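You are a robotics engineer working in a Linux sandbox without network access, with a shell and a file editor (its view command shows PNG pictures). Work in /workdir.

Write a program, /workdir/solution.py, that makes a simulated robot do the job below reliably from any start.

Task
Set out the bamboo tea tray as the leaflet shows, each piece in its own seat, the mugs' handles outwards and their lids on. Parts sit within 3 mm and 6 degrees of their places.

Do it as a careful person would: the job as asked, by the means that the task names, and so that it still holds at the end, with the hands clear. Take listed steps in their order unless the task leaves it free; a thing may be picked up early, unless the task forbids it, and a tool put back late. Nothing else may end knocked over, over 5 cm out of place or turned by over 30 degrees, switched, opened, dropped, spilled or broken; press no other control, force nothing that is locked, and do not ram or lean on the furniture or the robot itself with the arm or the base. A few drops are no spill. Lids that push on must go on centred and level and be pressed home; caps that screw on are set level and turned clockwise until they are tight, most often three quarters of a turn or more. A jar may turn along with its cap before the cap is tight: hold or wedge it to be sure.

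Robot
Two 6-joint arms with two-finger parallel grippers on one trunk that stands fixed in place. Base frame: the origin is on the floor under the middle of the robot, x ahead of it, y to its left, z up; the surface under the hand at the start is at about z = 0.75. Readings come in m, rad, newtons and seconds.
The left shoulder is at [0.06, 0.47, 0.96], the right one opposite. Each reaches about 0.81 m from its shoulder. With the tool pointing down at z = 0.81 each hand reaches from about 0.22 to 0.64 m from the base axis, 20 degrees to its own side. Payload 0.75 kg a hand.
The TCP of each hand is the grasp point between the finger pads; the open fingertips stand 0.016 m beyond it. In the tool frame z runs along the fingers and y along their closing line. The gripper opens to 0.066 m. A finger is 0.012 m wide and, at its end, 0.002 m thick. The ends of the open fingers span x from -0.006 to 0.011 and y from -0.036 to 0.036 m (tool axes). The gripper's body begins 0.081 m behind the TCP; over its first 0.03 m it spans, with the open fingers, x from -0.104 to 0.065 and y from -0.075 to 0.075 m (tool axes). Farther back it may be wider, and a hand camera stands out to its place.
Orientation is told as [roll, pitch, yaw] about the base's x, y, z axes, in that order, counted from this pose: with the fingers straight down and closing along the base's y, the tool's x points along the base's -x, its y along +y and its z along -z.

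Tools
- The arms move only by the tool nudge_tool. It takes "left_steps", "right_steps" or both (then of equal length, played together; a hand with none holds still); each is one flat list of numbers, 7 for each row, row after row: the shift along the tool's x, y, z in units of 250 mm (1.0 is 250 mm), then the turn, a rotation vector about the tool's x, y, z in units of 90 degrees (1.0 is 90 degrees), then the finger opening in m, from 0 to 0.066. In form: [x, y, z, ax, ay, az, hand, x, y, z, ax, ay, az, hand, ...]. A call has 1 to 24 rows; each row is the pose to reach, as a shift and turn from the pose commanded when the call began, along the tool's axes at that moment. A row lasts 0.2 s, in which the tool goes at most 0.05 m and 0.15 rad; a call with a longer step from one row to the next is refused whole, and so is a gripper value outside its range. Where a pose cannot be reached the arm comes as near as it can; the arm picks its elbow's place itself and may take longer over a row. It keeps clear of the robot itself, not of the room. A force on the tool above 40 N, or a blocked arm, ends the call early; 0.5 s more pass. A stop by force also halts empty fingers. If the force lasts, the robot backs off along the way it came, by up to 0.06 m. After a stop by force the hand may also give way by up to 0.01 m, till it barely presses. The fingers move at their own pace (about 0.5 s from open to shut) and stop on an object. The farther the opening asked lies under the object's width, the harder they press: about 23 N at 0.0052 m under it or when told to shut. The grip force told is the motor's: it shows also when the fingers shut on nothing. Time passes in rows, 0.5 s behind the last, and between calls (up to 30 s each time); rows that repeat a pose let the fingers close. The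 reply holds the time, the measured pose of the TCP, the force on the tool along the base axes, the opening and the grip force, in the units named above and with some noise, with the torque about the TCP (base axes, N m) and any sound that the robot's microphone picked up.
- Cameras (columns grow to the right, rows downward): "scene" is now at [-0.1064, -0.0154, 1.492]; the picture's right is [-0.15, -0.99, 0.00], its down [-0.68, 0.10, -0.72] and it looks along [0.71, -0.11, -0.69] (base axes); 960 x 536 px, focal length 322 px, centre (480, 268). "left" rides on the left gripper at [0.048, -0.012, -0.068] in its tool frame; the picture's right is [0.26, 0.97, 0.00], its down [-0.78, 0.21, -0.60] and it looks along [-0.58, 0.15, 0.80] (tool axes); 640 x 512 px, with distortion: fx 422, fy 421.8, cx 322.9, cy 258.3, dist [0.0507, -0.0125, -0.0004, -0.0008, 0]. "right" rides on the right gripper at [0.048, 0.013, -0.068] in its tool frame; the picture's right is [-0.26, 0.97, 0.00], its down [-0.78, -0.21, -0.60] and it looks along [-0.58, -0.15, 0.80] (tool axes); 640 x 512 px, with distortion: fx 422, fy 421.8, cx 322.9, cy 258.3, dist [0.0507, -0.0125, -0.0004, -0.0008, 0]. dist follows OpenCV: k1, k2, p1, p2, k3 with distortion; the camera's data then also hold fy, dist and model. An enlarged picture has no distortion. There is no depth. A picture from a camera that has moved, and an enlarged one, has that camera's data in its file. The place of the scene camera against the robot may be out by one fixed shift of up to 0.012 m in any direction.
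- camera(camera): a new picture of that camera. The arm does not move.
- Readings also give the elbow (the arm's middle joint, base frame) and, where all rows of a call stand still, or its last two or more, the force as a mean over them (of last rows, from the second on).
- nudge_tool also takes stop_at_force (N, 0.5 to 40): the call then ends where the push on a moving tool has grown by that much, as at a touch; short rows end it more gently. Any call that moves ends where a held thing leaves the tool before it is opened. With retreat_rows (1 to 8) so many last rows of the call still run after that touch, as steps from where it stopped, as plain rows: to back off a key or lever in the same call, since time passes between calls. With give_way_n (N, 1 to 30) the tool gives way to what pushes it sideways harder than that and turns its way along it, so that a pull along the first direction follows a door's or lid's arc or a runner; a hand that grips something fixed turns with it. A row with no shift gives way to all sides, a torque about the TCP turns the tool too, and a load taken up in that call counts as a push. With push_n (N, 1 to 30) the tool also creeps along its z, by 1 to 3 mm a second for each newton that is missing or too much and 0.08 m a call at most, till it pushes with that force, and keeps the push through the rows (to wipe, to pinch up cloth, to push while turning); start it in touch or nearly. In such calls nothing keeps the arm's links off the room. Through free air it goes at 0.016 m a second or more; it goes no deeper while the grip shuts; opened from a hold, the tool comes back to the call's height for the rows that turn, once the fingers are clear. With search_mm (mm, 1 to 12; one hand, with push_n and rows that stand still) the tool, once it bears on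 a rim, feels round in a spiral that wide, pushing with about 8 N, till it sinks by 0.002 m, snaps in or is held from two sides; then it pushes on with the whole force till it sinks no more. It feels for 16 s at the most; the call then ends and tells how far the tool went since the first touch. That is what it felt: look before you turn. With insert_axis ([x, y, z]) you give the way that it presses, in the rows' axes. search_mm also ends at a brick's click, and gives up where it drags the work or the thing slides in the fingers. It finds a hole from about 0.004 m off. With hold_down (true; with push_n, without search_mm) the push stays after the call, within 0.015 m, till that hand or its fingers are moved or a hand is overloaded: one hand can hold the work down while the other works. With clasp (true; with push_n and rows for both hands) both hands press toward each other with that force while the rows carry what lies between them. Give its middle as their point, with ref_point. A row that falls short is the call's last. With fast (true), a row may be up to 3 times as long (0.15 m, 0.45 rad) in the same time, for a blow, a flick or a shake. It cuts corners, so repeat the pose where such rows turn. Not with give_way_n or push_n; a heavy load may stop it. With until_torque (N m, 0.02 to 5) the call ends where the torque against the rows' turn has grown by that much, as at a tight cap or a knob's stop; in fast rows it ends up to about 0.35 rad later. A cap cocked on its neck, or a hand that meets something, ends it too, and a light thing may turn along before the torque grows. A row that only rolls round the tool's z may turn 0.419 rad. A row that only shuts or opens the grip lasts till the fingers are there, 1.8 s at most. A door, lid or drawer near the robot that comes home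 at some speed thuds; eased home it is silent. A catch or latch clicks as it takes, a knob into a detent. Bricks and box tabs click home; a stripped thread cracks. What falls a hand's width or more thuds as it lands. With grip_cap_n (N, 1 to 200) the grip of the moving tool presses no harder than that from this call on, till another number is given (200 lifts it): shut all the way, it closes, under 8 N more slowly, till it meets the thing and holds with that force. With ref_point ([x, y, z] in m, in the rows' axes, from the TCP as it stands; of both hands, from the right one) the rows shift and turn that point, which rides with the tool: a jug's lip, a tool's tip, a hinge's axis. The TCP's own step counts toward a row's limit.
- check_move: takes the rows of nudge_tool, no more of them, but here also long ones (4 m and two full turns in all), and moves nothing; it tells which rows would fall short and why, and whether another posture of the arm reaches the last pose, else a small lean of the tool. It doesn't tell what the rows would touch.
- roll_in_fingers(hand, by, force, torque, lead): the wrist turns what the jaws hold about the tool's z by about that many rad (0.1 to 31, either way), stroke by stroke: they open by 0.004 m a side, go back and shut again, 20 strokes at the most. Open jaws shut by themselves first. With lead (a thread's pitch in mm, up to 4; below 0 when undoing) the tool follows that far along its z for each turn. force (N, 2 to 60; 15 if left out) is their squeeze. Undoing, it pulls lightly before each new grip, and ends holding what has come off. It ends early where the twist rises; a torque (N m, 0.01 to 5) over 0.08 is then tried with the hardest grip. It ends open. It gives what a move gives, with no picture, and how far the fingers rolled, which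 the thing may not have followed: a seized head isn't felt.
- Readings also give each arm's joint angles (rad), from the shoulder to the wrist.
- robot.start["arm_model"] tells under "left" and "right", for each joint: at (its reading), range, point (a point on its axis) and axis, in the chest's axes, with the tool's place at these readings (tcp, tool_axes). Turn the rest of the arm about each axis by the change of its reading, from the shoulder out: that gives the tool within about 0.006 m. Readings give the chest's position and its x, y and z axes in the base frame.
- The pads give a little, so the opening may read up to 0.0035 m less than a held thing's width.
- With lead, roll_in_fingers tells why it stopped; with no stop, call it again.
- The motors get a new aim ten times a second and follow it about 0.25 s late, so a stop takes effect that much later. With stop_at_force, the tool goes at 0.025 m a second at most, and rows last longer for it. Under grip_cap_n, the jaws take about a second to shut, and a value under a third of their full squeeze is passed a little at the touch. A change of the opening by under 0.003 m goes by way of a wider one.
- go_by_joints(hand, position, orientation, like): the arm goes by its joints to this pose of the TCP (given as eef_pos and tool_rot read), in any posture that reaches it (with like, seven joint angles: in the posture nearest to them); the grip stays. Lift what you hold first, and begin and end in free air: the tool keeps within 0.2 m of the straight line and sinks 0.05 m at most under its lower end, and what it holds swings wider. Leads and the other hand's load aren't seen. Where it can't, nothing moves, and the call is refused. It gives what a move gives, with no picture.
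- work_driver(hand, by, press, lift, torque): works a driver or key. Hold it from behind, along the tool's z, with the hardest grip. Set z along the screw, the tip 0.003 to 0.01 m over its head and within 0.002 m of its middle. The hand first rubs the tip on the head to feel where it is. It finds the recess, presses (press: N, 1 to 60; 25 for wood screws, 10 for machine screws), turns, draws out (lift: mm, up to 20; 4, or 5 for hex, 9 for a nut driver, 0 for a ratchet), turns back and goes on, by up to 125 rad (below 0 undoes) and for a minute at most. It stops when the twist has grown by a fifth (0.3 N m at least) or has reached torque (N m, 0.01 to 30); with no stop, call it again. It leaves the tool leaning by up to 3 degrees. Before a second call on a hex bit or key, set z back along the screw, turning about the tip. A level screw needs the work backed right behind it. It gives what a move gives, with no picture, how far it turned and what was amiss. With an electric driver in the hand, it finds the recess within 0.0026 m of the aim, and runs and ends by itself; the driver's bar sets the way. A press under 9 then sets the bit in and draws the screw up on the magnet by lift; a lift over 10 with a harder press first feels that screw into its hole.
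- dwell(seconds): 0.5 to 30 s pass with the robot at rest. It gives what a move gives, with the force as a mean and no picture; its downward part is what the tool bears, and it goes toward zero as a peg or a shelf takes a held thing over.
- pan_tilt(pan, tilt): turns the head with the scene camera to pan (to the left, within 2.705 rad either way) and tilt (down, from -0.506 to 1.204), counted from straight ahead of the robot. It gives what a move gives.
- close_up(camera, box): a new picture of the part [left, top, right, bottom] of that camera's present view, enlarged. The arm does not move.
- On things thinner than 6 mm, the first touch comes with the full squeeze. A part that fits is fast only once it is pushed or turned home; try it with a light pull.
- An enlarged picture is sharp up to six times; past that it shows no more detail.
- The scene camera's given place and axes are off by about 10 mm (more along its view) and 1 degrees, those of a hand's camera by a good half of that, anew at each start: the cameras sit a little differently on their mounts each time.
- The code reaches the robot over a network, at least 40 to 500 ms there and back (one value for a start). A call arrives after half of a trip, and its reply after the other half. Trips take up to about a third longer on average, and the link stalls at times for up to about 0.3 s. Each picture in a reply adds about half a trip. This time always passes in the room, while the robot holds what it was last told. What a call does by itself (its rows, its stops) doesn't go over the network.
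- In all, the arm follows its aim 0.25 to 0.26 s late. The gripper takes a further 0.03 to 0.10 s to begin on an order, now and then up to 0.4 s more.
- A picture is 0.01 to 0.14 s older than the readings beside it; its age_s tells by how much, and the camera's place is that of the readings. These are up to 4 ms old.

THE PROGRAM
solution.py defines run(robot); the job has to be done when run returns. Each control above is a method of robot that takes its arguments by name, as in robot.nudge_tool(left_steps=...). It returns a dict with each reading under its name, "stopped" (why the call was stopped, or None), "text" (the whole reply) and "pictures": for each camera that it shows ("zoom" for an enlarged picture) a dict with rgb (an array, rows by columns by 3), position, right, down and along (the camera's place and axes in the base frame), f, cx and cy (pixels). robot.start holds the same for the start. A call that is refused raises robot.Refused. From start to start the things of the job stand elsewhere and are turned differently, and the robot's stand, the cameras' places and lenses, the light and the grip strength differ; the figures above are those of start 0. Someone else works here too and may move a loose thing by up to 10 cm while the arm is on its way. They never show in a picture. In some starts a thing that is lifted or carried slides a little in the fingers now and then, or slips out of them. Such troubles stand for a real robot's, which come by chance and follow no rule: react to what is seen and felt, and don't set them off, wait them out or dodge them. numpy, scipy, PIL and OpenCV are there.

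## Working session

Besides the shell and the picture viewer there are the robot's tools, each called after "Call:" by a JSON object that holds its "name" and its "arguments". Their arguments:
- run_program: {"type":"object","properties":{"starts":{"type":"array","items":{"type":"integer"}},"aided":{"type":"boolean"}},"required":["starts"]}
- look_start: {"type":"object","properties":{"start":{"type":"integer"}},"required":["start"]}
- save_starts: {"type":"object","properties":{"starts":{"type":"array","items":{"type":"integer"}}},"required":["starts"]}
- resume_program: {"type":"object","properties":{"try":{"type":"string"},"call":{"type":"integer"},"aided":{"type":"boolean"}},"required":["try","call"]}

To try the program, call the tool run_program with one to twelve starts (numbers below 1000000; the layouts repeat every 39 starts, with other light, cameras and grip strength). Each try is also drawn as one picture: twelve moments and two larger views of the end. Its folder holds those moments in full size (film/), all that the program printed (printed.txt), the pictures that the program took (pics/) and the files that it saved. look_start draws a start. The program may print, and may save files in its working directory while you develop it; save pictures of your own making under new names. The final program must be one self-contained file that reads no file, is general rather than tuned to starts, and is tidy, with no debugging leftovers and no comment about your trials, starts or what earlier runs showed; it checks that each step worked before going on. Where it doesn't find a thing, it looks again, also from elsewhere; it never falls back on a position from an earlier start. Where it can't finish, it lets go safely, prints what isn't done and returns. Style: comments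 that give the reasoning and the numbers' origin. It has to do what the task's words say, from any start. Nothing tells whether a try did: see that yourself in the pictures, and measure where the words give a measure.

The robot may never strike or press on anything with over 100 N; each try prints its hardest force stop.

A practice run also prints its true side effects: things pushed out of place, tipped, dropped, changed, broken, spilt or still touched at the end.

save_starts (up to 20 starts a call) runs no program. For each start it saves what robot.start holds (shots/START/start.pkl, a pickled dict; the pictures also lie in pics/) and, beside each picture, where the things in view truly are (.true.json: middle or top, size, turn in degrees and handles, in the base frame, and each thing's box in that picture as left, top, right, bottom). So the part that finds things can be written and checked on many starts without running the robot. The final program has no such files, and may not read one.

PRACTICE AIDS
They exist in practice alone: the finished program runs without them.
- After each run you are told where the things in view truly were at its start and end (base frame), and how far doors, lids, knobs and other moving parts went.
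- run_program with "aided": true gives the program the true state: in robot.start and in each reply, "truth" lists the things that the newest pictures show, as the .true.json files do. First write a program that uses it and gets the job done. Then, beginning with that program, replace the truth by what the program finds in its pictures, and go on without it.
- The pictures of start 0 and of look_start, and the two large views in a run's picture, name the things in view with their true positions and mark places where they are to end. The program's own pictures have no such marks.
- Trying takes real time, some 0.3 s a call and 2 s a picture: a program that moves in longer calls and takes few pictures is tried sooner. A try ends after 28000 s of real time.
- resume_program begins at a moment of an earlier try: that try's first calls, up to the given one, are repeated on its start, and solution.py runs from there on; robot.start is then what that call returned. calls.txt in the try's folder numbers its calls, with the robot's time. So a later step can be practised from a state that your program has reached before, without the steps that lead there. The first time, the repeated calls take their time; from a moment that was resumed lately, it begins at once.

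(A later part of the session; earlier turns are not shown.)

```bash
cd /workdir && cat src/f_belief.py src/a_geom.py exp/hooks.py exp/sum.sh exp/ck.sh; cat tmp/q.py; cat exp/t_plan.py
```

```text
# --------------------------------------------------------------------------
# The estimate.  The hands lie degrees and millimetres from where they are read
# and the seats leave less than a millimetre, so one Kalman filter holds all
# that is uncertain: the arms' errors, the cameras' mounts and every pose.
# Each picture measures the things in it relative to its camera.
# --------------------------------------------------------------------------

def spreads(turns, shifts, about=np.zeros(3)):
    """The covariance of a pose that may turn about a point and shift by so much."""
    carry = np.eye(6)
    carry[3:, :3] = skew(about)
    sizes = np.concatenate([np.broadcast_to(turns, 3), np.broadcast_to(shifts, 3)])
    return carry * sizes ** 2 @ carry.T


class Belief:
    SIZE = 210  # 2 arms of 24 numbers; 3 cameras, 3 boards and 20 pieces of 6

    def __init__(self):
        self.cov = np.zeros((self.SIZE, self.SIZE))
        self.nodes, self.used = [], 0

    def claim(self, node, count):
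        self.nodes.append(node)
        self.used += count
        return slice(self.used - count, self.used)

    def reset(self, columns, cov):
        self.cov[columns] = self.cov[:, columns] = 0
        self.cov[columns, columns] = cov

    @staticmethod
    def link(camera, frame):
        """How a frame moves against a camera, along its own axes, as the estimate changes."""
        return np.linalg.solve(twist_map(frame.pose), frame.sway() - camera.sway())

    def doubt(self, camera, frame):
        link = self.link(camera, frame)
        return link @ self.cov @ link.T

    def absorb(self, camera, frame, fit, floor):
        """Takes in a fit; floor is the error that no number of edge points averages out."""
        seen = inv(camera.pose) @ fit.pose
        temper = np.linalg.inv(np.eye(6) + fit.info @ floor)
        info, pull = temper @ fit.info, temper @ fit.pull
        total = np.zeros(self.SIZE)
        for attempt in range(4):
            link = self.link(camera, frame)
            miss = six_of(inv(frame.pose) @ camera.pose @ seen) + link @ total
            carried = self.cov @ link.T
            gain = carried @ np.linalg.inv(np.eye(6) + info @ link @ carried)
            step = gain @ (info @ miss + pull) - total
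            total += step
            settled = attempt == 3 or np.abs(step).max() < 0.002
            if settled:
                self.cov -= gain @ info @ carried.T
                self.cov = (self.cov + self.cov.T) / 2
            for node in self.nodes:
                node.correct(step[node.columns])
            if settled:
                return


class Frame:
    """An uncertain pose that may ride on another."""

    def __init__(self, belief):
        self.belief, self.columns = belief, belief.claim(self, 6)
        self.parent, self.local = None, np.eye(4)

    @property
    def pose(self):
        return self.local if self.parent is None else self.parent.pose @ self.local

    def put(self, pose, cov, parent=None, beside=None):
        """Sets the pose, known to cov against the parent or else against the frame it was found beside."""
        self.parent = parent
        self.local = pose.copy() if parent is None else inv(parent.pose) @ pose
        self.belief.reset(self.columns, cov)
        if beside is not None and parent is None:
            link, whole = np.linalg.solve(twist_map(pose), beside.sway()), self.belief.cov
            whole[self.columns] += link @ whole
            whole[:, self.columns] += whole @ link.T

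    def loosen(self, cov):
        self.belief.cov[self.columns, self.columns] += cov

    def sway(self):
        """The twist of the frame for a change of each number of the estimate."""
        sway = np.zeros((6, Belief.SIZE)) if self.parent is None else self.parent.sway()
        sway[:, self.columns] += twist_map(self.pose)
        return sway

    def correct(self, step):
        """Moves the frame.  Its doubt stays put in space, lest a common shift seem measured."""
        if step.any():
            self.local = self.local @ small_pose(step)
            back, cov = twist_map(inv(small_pose(step))), self.belief.cov
            cov[self.columns] = back @ cov[self.columns]
            cov[:, self.columns] = cov[:, self.columns] @ back.T


class Thing(Frame):
    """A board or a piece.  It is `known` while pictures confirm its estimated pose."""

    veil = False

    def __init__(self, belief, kind):
        super().__init__(belief)
        self.kind, self.mesh, self.name = kind, kind.mesh, kind.name
        self.known = False
        self.merit = 0.0  # of the best fit by which it was told from other things
        self.misses = 0  # pictures in a row that should have shown it and did not
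        self.lodged = False  # down in its seat, which leaves it little play
        self.oriented = False  # its print or its handle has been seen, so no other turn would fit
        self.tried_grips = []  # since it was last set down as planned

    @property
    def middle(self):
        return apply(self.pose, self.mesh.middle)

    def slack(self, turns, shifts):
        return spreads(turns, shifts, self.mesh.middle)

    def nudge(self, mm):
        """The covariance of a push by about so many mm.

        Held, a thing slides along the pads and swivels about their closing line.  Level or
        seated, it mostly slides over its ground; propped up, it may move in any way.
        """
        size = mm * MM
        angle = size / max(self.mesh.radius, 30 * MM)
        if isinstance(self.parent, Linkage):
            frame, turns, shifts = self.parent.pose @ pose_of(pos=PAD), (0.35, 1, 0.35), (0.7, 0.15, 0.7)
        else:
            level = max(rest @ self.pose[2, :3] for rest in self.kind.rests) > np.cos(6 * DEG)
            rise = 0.02 if self.kind.is_board else 0.2 if level or self.lodged else 1
            frame, turns, shifts = pose_of(pos=self.middle), (rise, rise, 1), (1, 1, rise)
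        link = twist_map(inv(self.pose) @ frame)
        return link @ spreads(angle * np.array(turns), size * np.array(shifts)) @ link.T

    def put(self, pose, cov, parent=None, beside=None):
        super().put(pose, cov, parent, beside)
        self.known, self.misses, self.lodged = True, 0, False

    def forget(self):
        self.put(self.pose, self.nudge(3.0))
        self.known = self.oriented = False


class Linkage:
    """Where a hand truly is, given its joints' readings.

    Each joint has an offset and gives under the torque on it, the shoulder is mounted a
    little off, and a rest ("play") changes as the arm moves.  The spreads are those that
    came out of fitting this model to pictures of the tray from many postures.
    """

    OFFSET = np.array([1.2, 0.6, 0.6, 3.0, 1.8, 2.2]) * DEG
    GIVE = np.full(6, 0.005)  # rad per N m
    PLAY = np.array([0.9, 1.0, 1.2, 2.0, 2.0, 2.0]) * 1e-3
    MOUNT = np.repeat([0.003, 1.5 * MM], 3)

    def __init__(self, belief, side, joints):
        self.belief, self.side, self.columns = belief, side, belief.claim(self, 24)
        belief.reset(self.columns,
                     np.diag(np.concatenate([self.OFFSET, self.GIVE, self.PLAY, self.MOUNT]) ** 2))
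        self.errors = np.zeros((4, 6))
        self.joints, self.load = joints, 0.0
        self.correct(np.zeros(24))

    def at(self, joints):
        """The true pose at these readings, with the joints' axes, places and torques."""
        offset, give, play, mount = self.errors
        torques = weight_torques(*chain(self.side, joints), self.load)
        pose, axes, places = chain(self.side, joints + offset + give * torques + play)
        foot = pose_of(pos=SHOULDER[self.side])
        return foot @ small_pose(mount) @ inv(foot) @ pose, axes, places, torques

    def readings_for(self, pose):
        """The readings at which the hand truly has a pose, and the reach to spare."""
        offset, give, play, mount = self.errors
        foot = pose_of(pos=SHOULDER[self.side])
        angles, spare = joints_for(self.side, foot @ inv(small_pose(mount)) @ inv(foot) @ pose)
        joints = angles - offset - play
        return joints - give * weight_torques(*chain(self.side, joints), self.load), spare

    def correct(self, step):
        self.errors += step.reshape(4, 6)
        self.pose, self.axes, self.places, self.torques = self.at(self.joints)

    def sway(self):
        sway = np.zeros((6, Belief.SIZE))
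        twists = joint_twists(self.axes, self.places)
        sway[:, self.columns] = np.hstack([twists, twists * self.torques, twists,
                                           twist_map(pose_of(pos=SHOULDER[self.side]))])
        return sway

    def note(self, joints):
        """Takes a new reading; the play is forgotten the more, the farther the arm went."""
        travel = np.abs(joints - self.joints).max()
        kept = np.exp(-travel / 0.25 - min(travel / 0.1, 0.05))
        play = slice(self.columns.start + 12, self.columns.start + 18)
        cov = self.belief.cov
        cov[play] *= kept
        cov[:, play] *= kept
        cov[play, play] += np.diag((1 - kept ** 2) * self.PLAY ** 2)
        self.errors[2] *= kept
        self.joints = joints
        self.correct(np.zeros(24))
import collections
import contextlib
import copy
import functools
import itertools

import cv2
import numpy as np
from scipy.spatial import Delaunay
from scipy.spatial.transform import Rotation

MM = 0.001
DEG = np.pi / 180
X, Y, Z = np.eye(3)
TABLE_Z = 0.75
SIDES = ("left", "right")


# --------------------------------------------------------------------------
# Rigid motions.  A pose is a 4x4 matrix; a twist is (turn, shift) in the base
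# frame, so that a point p moves by turn x p + shift.
# --------------------------------------------------------------------------

def turn(vector):
    return cv2.Rodrigues(np.asarray(vector, float))[0]


def turn_vector(rot):
    return Rotation.from_matrix(rot).as_rotvec()


def turn_angle(a, b):
    """The angle between the orientations of two poses."""
    return float(np.arccos(np.clip((np.sum(a[:3, :3] * b[:3, :3]) - 1) / 2, -1, 1)))


def pose_of(rot=None, pos=None):
    pose = np.eye(4)
    if rot is not None:
        pose[:3, :3] = rot
    if pos is not None:
        pose[:3, 3] = pos
    return pose


def inv(pose):
    out = np.zeros_like(pose)
    out[..., :3, :3] = np.swapaxes(pose[..., :3, :3], -1, -2)
    out[..., :3, 3] = -np.einsum("...ij,...j->...i", out[..., :3, :3], pose[..., :3, 3])
    out[..., 3, 3] = 1
    return out


def apply(pose, points):
    return points @ pose[:3, :3].T + pose[:3, 3]


def shifted(pose, shift):
    out = pose.copy()
    out[..., :3, 3] += shift
    return out


def turned_about(pose, point, vector):
    rot = turn(vector)
    return pose_of(rot, point - rot @ point) @ pose


def small_pose(six):
    """The pose of a turn (first three numbers) and a shift (last three)."""
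    return pose_of(turn(six[:3]), six[3:])


def six_of(pose):
    return np.concatenate([turn_vector(pose[:3, :3]), pose[:3, 3]])


def between(a, b, part):
    """The pose at that part of the straight way from a to b."""
    rot = a[:3, :3] @ turn(part * turn_vector(a[:3, :3].T @ b[:3, :3]))
    return pose_of(rot, a[:3, 3] + part * (b[:3, 3] - a[:3, 3]))


def skew(v):
    return np.array([[0, -v[2], v[1]], [v[2], 0, -v[0]], [-v[1], v[0], 0]])


def twist_map(pose):
    """Maps a small turn and shift along a pose's own axes to a base twist."""
    rot = pose[:3, :3]
    out = np.zeros((6, 6))
    out[:3, :3] = out[3:, 3:] = rot
    out[3:, :3] = skew(pose[:3, 3]) @ rot
    return out


def unit(v):
    return v / (np.linalg.norm(v, axis=-1, keepdims=True) + 1e-12)


def upright_turn(axis):
    """The least turn that brings an axis onto the vertical."""
    cross = np.cross(axis, Z)
    if np.linalg.norm(cross) < 1e-6:
        return np.eye(3) if axis[2] > 0 else turn(np.pi * X)
    return turn(unit(cross) * np.arccos(np.clip(axis[2], -1, 1)))




# ===== development hooks (not part of the final program) =====
import pickle as _pk, time as _t, traceback as _tb, json as _js, glob as _gl
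cv2.setNumThreads(1)
np.set_printoptions(precision=1, suppress=True, linewidth=200)
_S = dict(log=None, t=0.0, truth=None, job=None, pic=0, calls=0)
_TN = {'bamboo':'tray','infuser mug':'mug','tea infuser':'infuser','lid':'lid','spoon':'spoon','organiser':'organiser','divider':'divider','milk':'milk','breakfast':'red carton','masala':'yellow carton','mint':'green carton','sugar':'sugar stick','coffee':'coffee stick'}
def L(*a):
    if _S['log']: print('%6.1f c%d' % (_S['t'], _S['calls']), *a, file=_S['log'], flush=True)
class _Robot:
    def __init__(s, r): s.r = r; s.start = r.start; s.Refused = r.Refused
    def __getattr__(s, n):
        f = getattr(s.r, n)
        def g(**k):
            _S['calls'] += 1
            if _S['t'] > _S.get('limit', 1e9) or os.path.exists('/workdir/STOP'): raise SystemError('time limit')
            try: rep = f(**k)
            except s.Refused as e: L('REFUSED', n, str(e)[:200]); raise
            _S['t'] = rep.get('time', _S['t']); _S['truth'] = rep.get('truth', _S['truth']); _S['rep'] = rep
            if rep.get('stopped'): L('STOPPED', rep['stopped'])
            if n == 'nudge_tool':
                extra = [l for l in rep['text'].split('\n') if not l.startswith(('left', 'right', 'time', 'chest', 'head'))]
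                if extra: L('TEXT', ' | '.join(extra)[:300])
            return rep
        return g
def _wrap(cls, name, before=None, after=None):
    f = getattr(cls, name)
    def g(self, *a, **k):
        if before: before(self, *a, **k)
        t0 = _t.process_time()
        try: r = f(self, *a, **k)
        except (Trouble, Rethink) as e:
            if not getattr(e, 'seen', 0): L('TROUBLE in' if isinstance(e, Trouble) else 'NOTE rethink in', name, e); e.seen = 1
            raise
        _S['dt'] = _t.process_time() - t0
        if after: after(self, r, *a, **k)
        return r
    setattr(cls, name, g)
def _short(t): return ''.join(w[:3] for w in t.name.split())
def _state(sc): return dict(things=[(t.name, t.known, t.pose.copy()) for t in sc.boards + sc.pieces], home=sc.home)
def _after_observe(sc, res, view):
    _S['pic'] += 1
    if not hasattr(view, 'tag'): return
    L('  see', view.tag, ' '.join('%s:%.2f%s' % (_short(t), t.fit.presence, '' if x else '!') for t, x in res.items() if x is not None))
    with open('looks.pkl', 'ab') as f:
        _pk.dump(dict(_state(sc), tag=view.tag, cam=view.pose.copy(), arms=[(a.side, a.pose.copy(), a.width, a.linkage.places.copy()) for a in sc.arms]), f)
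def _tag(self, v, *a, **k): v.tag = '%d_%s%s' % (_S['calls'], getattr(self, 'side', ''), 'zoom' if a and a[0] is not None else '')
def _tilt(T): return np.degrees(np.arccos(np.clip(-T[2, 2], -1, 1)))
def _legtext(l):
    return '%s cost %.1f w%.0f pad%s lean %.0f>%.0f %s' % (l.side, l.cost, l.width * 1e3, apply(l.grip, PAD) * 1e3, _tilt(l.gripped @ l.grip), _tilt(l.target @ l.grip),
        ('HAND ' + _legtext(l.taker)) if l.taker else 'seat drop %.0f' % (l.drop * 1e3) if l.seated else 'relay %s' % (l.target[:3, 3] * 1e3))
def _toseat():
    c = _S.get('carry'); P = c.seat.pose()
    return six_of(inv(P) @ c.piece.kind.aligned(c.piece.pose, P)) * [57.3, 57.3, 57.3, 1e3, 1e3, 1e3]
def _after_check(self, r, arm, piece, *a, **k):
    o = ''
    c = _S.get('carry'); leg = _S.get('leg')
    if c and c.piece is piece and leg:
        if arm.held and leg.side == arm.side: o += ' inhand %s' % (six_of(inv(leg.grip) @ c.grip_now(arm, leg)) * [57.3, 57.3, 57.3, 1e3, 1e3, 1e3])
        if leg.seated and c.seat.carrier() and (arm.held or piece.parent is not None): o += ' toseat %s' % _toseat()
    L(' check', piece.name, r, '%.2f' % getattr(getattr(piece, 'fit', None), 'presence', -1), o, _truth(piece))
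def _truth(piece):
    if not _S['truth']: return ''
    c = [t for t in _S['truth'] if any(k in t['name'] and v == piece.name for k, v in _TN.items())]
    if not c: return ''
    t = min(c, key=lambda t: np.linalg.norm(np.array(t['centre']) - piece.middle))
    return 'est-true %s tilt %.0f/%s' % ((piece.middle - t['centre']) * 1e3, np.degrees(np.arccos(piece.pose[2, 2])), t['tilt'])
def _after_move(arm, r, path, pace, free=True):
    T = arm.linkage.at(path[-1])[0]
    L('   move %s pace %.1f miss %s dq %s F %s w %.1f' % (arm.side[0], pace * 1e3, arm.miss(T) * 1e3, (path[-1] - arm.joints) * 1e3, np.array(_S['rep'][arm.side + '_wrist_force']), arm.width * 1e3))
def _dump(sc, name): _pk.dump(dict(_state(sc), clutter=sc.clutter[::3, ::3], suspected=sc.suspected[::3, ::3], ground=sc.open_ground[::3, ::3], cam=sc.camera.pose), open(name, 'wb'))
def _after_survey(self, r):
    sc = self.scene
    L('SURVEY missing', [t.name for t in sc.boards + sc.pieces if not t.known], 'cpu %.0f' % _S['dt'])
    if not _S.get('surveyed'): _dump(sc, 'survey.pkl')
    _dump(sc, 'last_survey.pkl')
    _S['surveyed'] = 1
def _before_carry(self, leg):
    _S['carry'] = self; _S['leg'] = leg
    L('CARRY', self.piece.name, self.piece.middle * 1e3, 'tilt %.0f' % np.degrees(np.arccos(self.piece.pose[2, 2])), 'seat', getattr(self.seat, 'place', np.zeros(3)) * 1e3, _legtext(leg), 'cpu %.0f' % _t.process_time())
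def _before_leg(self, leg, n):
    if leg is not _S['leg'] and leg is not _S['leg'].taker: L('NOTE new leg', _legtext(leg))
    _S['leg'] = leg; L(' ' + n)
def _after_settle(arm, r, *a, **k):
    if arm.held and _S['leg'].seated: L('  settled', arm.held.name, _toseat())
def _after_review(job, r):
    now = [bool(s.piece) for s in job.seats]
    if now != _S.get('seated'): L('SEATED', ''.join('#' if x else '.' for x in now))
    _S['seated'] = now
_wrap(Scene, 'observe', after=_after_observe)
_wrap(Scene, 'follow_fingers', after=lambda s, f, v, a: L('NOTE fingers', f))
_wrap(Scene, 'enter', after=lambda s, r, v, t, f, *a: L('  found', t.name, '%.2f' % f.merit, t.middle * 1e3, 'tilt %.0f' % np.degrees(np.arccos(t.pose[2, 2])), _truth(t)))
_wrap(Scene, 'refind', after=lambda s, r, v, p: L('  refind', p.name, r, 'cpu %.1f' % _S['dt']))
_wrap(Scene, 'refind_held', after=lambda s, r, v, p: L('NOTE refind_held', p.name, r))
_rp = Scene.read_print
def _read_print(view, piece, others):
    z = piece.pose[:3, 2].copy(); _rp(view, piece, others)
    if z @ piece.pose[:3, 2] < 0: L('NOTE upended', piece.name)
Scene.read_print = staticmethod(_read_print)
_wrap(Arm, 'view', after=_tag); _wrap(Eyes, 'zoom', after=_tag)
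_wrap(Arm, 'move', after=_after_move); _wrap(Arm, 'settle', after=_after_settle)
_wrap(Arm, 'set_fingers', after=lambda a, r, o: L('   fingers %s asked %.1f read %.1f' % (a.side[0], o * 1e3, a.width * 1e3)))
_wrap(Eyes, 'check', after=_after_check); _wrap(Eyes, 'survey', after=_after_survey)
_wrap(Eyes, 'glance', after=lambda s, r: L('  glance' if r else 'NOTE glance', r, [t.name for t in s.scene.things() if t.misses], 'cpu %.1f' % _S['dt']))
_wrap(Carry, 'run', before=_before_carry)
_wrap(Carry, 'stroke', after=lambda c, h, arm, leg, goal, aside: L('  STROKE', c.piece.name, 'goal %.1f got %.1f' % (goal * 1e3, h * 1e3), _toseat(), 'bend %.2f wrist %.2f' % (arm.joints[2] - 0.196, arm.joints[4])))
_wrap(Moves, 'post_watcher', after=lambda m, a, *k: L('  watcher', a and a.pose[:3, 3] * 1e3, 'cpu %.1f' % _S['dt']))
_wrap(Job, 'next_route', after=lambda s, r, seats: L('plan cpu %.1f' % _S['dt'], 'NO ROUTE %s' % [x.kind.name for x in seats] if not r else ''))
_wrap(Job, 'inspect', before=lambda s: L('NOTE inspect'), after=lambda s, v: L('NOTE votes', ' '.join('%s%+d' % (x.kind.name[:3], v[x]) for x in s.seats)))
_wrap(Job, 'draw_tray_nearer', after=lambda s, r: L('NOTE tray', (s.scene.tray.pose[:3, 3] - s.scene.home) * 1e3))
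_wrap(Job, 'set_down', before=lambda s, a: L('NOTE set_down', a.held.name))
_wrap(Job, 'clearing_route', after=lambda s, r, seats: L('NOTE clearing', r and r[0].piece.name, 'cpu %.1f' % _S['dt']))
_wrap(Moves, 'look_for', after=lambda s, r, p: L('NOTE look_for', p.name, r))
def _b_handle(s, v, m, o): _S['mugpose'] = m.pose.copy(), m.oriented
def _a_handle(s, r, v, m, o):
    a = np.degrees(turn_angle(_S['mugpose'][0], m.pose))
    if a > 2 or m.oriented != _S['mugpose'][1]: L('NOTE handle' if a > 8 else '  handle', 'turned %.1f' % a, m.oriented)
_wrap(Scene, 'read_handle', before=_b_handle, after=_a_handle)
_wrap(Job, 'recover', before=lambda s: L('RECOVER'))
_wrap(Job, 'review', after=_after_review)
_wrap(Job, 'begin', after=lambda s, r: _dump(s.scene, 'calibrated.pkl'))
_wrap(Moves, 'hunt', before=lambda s, w: L('NOTE hunt', [p.name for p in w if not p.known]))
_wrap(Job, '__init__', after=lambda s, *a: _S.update(job=s))
for _n in ('pick', 'pass_over', 'put_down'): _wrap(Carry, _n, before=lambda s, leg, n=_n: _before_leg(s, leg, n))
_run = run
def run(robot):
    _S['log'] = open('log.txt', 'w')
    try:
        exec(open('/workdir/exp/mode.py').read(), globals())
        mode(_Robot(robot))
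    except Exception:
        L(_tb.format_exc()); print(_tb.format_exc().splitlines()[-1])
    L('END cpu %.0f' % _t.process_time())
#!/bin/sh
# sum.sh run : one line for each carry, with the count of settles (pecks) and the troubles
awk '/CARRY|SEATED|TROUBLE|NO ROUTE|NOTE|STOPPED|REFUSED|SURVEY|END|Error/ {if(n) printf "@%dp\n", n; n=0; print} /settled/ {n++}' runs/$1/log.txt | grep -v "SEATED\|SURVEY missing \[\]\|NOTE fingers True\|hunt \[\]\|NOTE inspect" | sed -e 's/  */ /g' -e 's/\[ /[/g' -e 's/ \]/]/g' -e 's/\.[0-9]\([] ]\)/\1/g' -e 's/\.\([] ]\)/\1/g' -e 's/ seat \[[^]]*\]//' -e 's/pad\[[^]]*\] //g' -e 's/ cpu [0-9]*//' -e 's/ *[0-9]* c/c/' -e 's/CARRY //' -e 's/NOTE //' -e 's/ tilt 0//' -e 's/ seat drop 0//' -e 's/ cost / /g' -e 's/ lean / /g' -e 's/right /R/g' -e 's/left /L/g' | cut -c1-${W:-130} | awk '{k=$0; sub(/^c[0-9]* /,"",k); gsub(/[-0-9]/,"",k); if(k ~ /TROUBLE|NO ROUTE|SURVEY|hunt/ || prevT){ c[k]++; if(c[k]>2){prevT=(k ~ /TROUBLE/); sk++; next} } prevT=(k ~ /TROUBLE/); if(sk){printf " (..%d)", sk; sk=0}; if($0 ~ /^@/) printf " %s", $0; else printf "\n%s", $0} END{print ""}'
#!/bin/sh
# ck.sh run from to [pattern] : compact raw log
awk -v a=$2 -v b=$3 '{n=substr($2,2)+0} n>=a&&n<=b' runs/$1/log.txt | grep -E "${4:-check|settled|TROUBLE|NOTE|CARRY|fingers|found|STOP}" | sed -e 's/  */ /g' -e 's/\[ /[/g' -e 's/ \]/]/g' -e 's/^ *[0-9.]* //' -e 's/ check [a-z ]* \([TF]\)[a-z]*/ \1/' -e 's/settled [a-z ]*/S /' -e 's/inhand /h/' -e 's/toseat /s/' -e 's/est-true /e/' | cut -c1-${W:-150}
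import sys; sys.argv=sys.argv[:1]
exec(open('/workdir/exp/t_plan.py').read())
os.environ['CAL']='1'
for run in ('016_start6','016_start5'):
    job=job_from(run); sc=job.scene; sc.tray.local[0,3]-=0.039
    p=[p for p in sc.pieces if p.name=='organiser'][0]; seat=job.seats[0]
    r=Route(sc,p,seat,job.rng); g=r.grips
    s={side:r.to_seat(side,g).min(axis=0)+g.costs for side in SIDES}
    tools,op,picks=r.picks(1)
    for side in SIDES: print(run,side,'seat',np.sort(s[side])[:3]*10,'pick',np.sort(picks[side].min(0))[:3]*10)
    spots,own=r.free_spots(120,p.kind.rests[:1]); print(len(spots)); print((spots[:12,:3,3]*1e3).T)
    sp=(spots[:,None]@r.likes).reshape(-1,4,4)
    for side in SIDES: print(side,np.sort(r.rate(side,g,sp,0.04).min(axis=1))[:5]*10)
    for k in range(3):
        l=Route(sc,p,seat,job.rng).first_leg(); print(l and legtext(l))
    ims=[]
    h=Terrain(sc).levels[:,0].reshape(Terrain.SHAPE)[125:475,100:800][::-1,::-1]; im=cv2.applyColorMap(np.uint8(np.clip((h-0.75)*1700,0,255)),cv2.COLORMAP_TURBO)
    im[~sc.open_ground[125:475,100:800][::-1,::-1]]//=2
    cv2.imwrite('/workdir/tmp/%s.png'%run[-1],im)
cv2.imwrite('/workdir/tmp/a.png',np.hstack([cv2.imread('/workdir/tmp/%s.png'%k) for k in '65']))
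# t_plan.py run... : plays the whole job on the surveyed scene, by teleporting, and prints the routes
exec(open('/workdir/exp/dev.py').read(),globals()); src(*sorted(f[:-3] for f in os.listdir('/workdir/src') if f.endswith('.py')))
cv2.setNumThreads(1); np.set_printoptions(precision=0,suppress=True,linewidth=200)
def tilt(T): return np.degrees(np.arccos(np.clip(-T[2,2],-1,1)))
def legtext(l): return '%s%.1f w%.0f %.0f>%.0f%s'%(l.side[0].upper(),l.cost,l.width*1e3,tilt(l.gripped@l.grip),tilt(l.target@l.grip),(' H '+legtext(l.taker)) if l.taker else (' d%.0f'%(l.drop*1e3) if l.drop else '') if l.seated else ' relay')
def scene_from(run):
    f='/workdir/runs/%s/calibrated.pkl'%run
    d=pickle.load(open(f if os.path.exists(f) and os.environ.get('CAL') else '/workdir/runs/%s/survey.pkl'%run,'rb'))
    f='/workdir/shots/%s/pics/000_scene.true.json'%run.split('start')[1]; sh=np.zeros(3)
    if os.path.exists(f) and not os.environ.get('CAL'):
        T=json.load(open(f)); T=T if isinstance(T,list) else T['things']; sh=(np.array([t for t in T if 'bamboo' in t['name']][0]['centre'])-d['things'][0][2][:3,3])*[1,1,0]
    sc=Scene(); sc.home=d['home']+sh; sc.clutter,sc.suspected,sc.open_ground=(np.roll(np.kron(x,np.ones((3,3),x.dtype)),np.round(sh[:2]/0.002).astype(int),(0,1)) for x in (d['clutter'],d.get('suspected',d['clutter']),d['ground']))
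    for t,(n,k,p) in zip(sc.boards+sc.pieces,d['things']):
        if k: t.put(shifted(p,sh),np.eye(6)*1e-8); t.merit=1
        if k and n=='mug' and p[2,2]<0 and '14' in run[-2:]: t.put(pose_of(Rotation.from_matrix(np.array([[0.59,-0.36,-0.72],[0.37,0.92,-0.16],[0.72,-0.17,0.68]]).T).as_matrix(),[0.666,0.128,0.7705]),np.eye(6)*1e-8)
    if sc.home[0]>=0.47 and not os.environ.get('CAL'): sc.tray.local[0,3]-=min(0.04,sc.home[0]-0.44)
    return sc
def job_from(run):
    job=Job.__new__(Job); job.scene=sc=scene_from(run); job.steps=leaflet(sc.tray); job.seats=[s for st in job.steps for s in st]; job.rng=np.random.default_rng(0); job.arms=[]; return job
if __name__=='__main__':
  ims=[]
  for run in sys.argv[1:]:
    job=job_from(run); sc=job.scene; sc.tray.local[0,3]-=float(os.environ.get('PULL',0))*MM; out=[]; t0=time.time(); dead=set(); worst=[]; print('==',run,sc.home[:2]*1e3)
    for k in range(60):
        job.review()
        seats=next(filter(None,[[s for s in st if not s.piece and s.carrier() and s not in dead] for st in job.steps]),None)
        if not seats: break
        f=job.next_route(seats) or job.next_route(seats)
        if not f:
            t1=time.time(); f=job.clearing_route(seats)
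            if f:
                print('  CLEAR',f[0].piece.name,'for',seats[0].kind.name,legtext(f[1]),'%.0fs'%(time.time()-t1))
                for s in job.seats:
                    if s.piece is f[0].piece: s.piece=None
        if not f:
            out.append('NONE '+str([s.kind.name for s in seats])); dead|=set(seats)
            for s in seats:
                for p in sc.pieces:
                    if p.kind is s.kind and p not in [x.piece for x in job.seats]:
                        if not p.known: print('  unknown',p.name); continue
                        r=Route(sc,p,s,job.rng); g=r.grips; st=p.pose@r.likes
                        print('  ',p.name,p.middle*1e3,'tilt %.0f'%np.degrees(np.arccos(p.pose[2,2])),'seat',s.pose()[:3,3]*1e3,*['%s pick %d/%d seat %d/%d'%(side[0],np.isfinite(r.rate(side,g,st,0.04)).sum(),np.isfinite(effort(side,st[:,None]@g.poses,0.04)).sum(),np.isfinite(r.to_seat(side,g)).sum(),np.isfinite(effort(side,r.goals[:,None]@g.poses,s.depth+0.015)).sum()) for side in SIDES])
            h=Terrain(sc).levels[:,0].reshape(Terrain.SHAPE)[125:475,100:800][::-1,::-1]; im=cv2.applyColorMap(np.uint8(np.clip((h-0.75)*1700,0,255)),cv2.COLORMAP_TURBO); cv2.putText(im,run,(3,14),0,0.5,(255,255,255))
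            if len(dead)==len(seats): ims.append(im)
            continue
        r,l=f; worst.append((round(l.cost,1),r.piece.name)); out.append(r.piece.name[:3]+':'+legtext(l)); l=l.taker or l
        r.piece.put(l.target,np.eye(6)*1e-8,r.seat.carrier() if l.seated else None)
    print('  legs',len(worst),'worst',[(float(a),b) for a,b in sorted(worst)[::-1][:5]],'%.0fs'%(time.time()-t0))
    if os.environ.get('V'): print(' | '.join(out),'%.0fs'%(time.time()-t0))
  if ims: sheet('/workdir/tmp/%s.png'%os.environ.get('OUT','a'),ims,1500)
```

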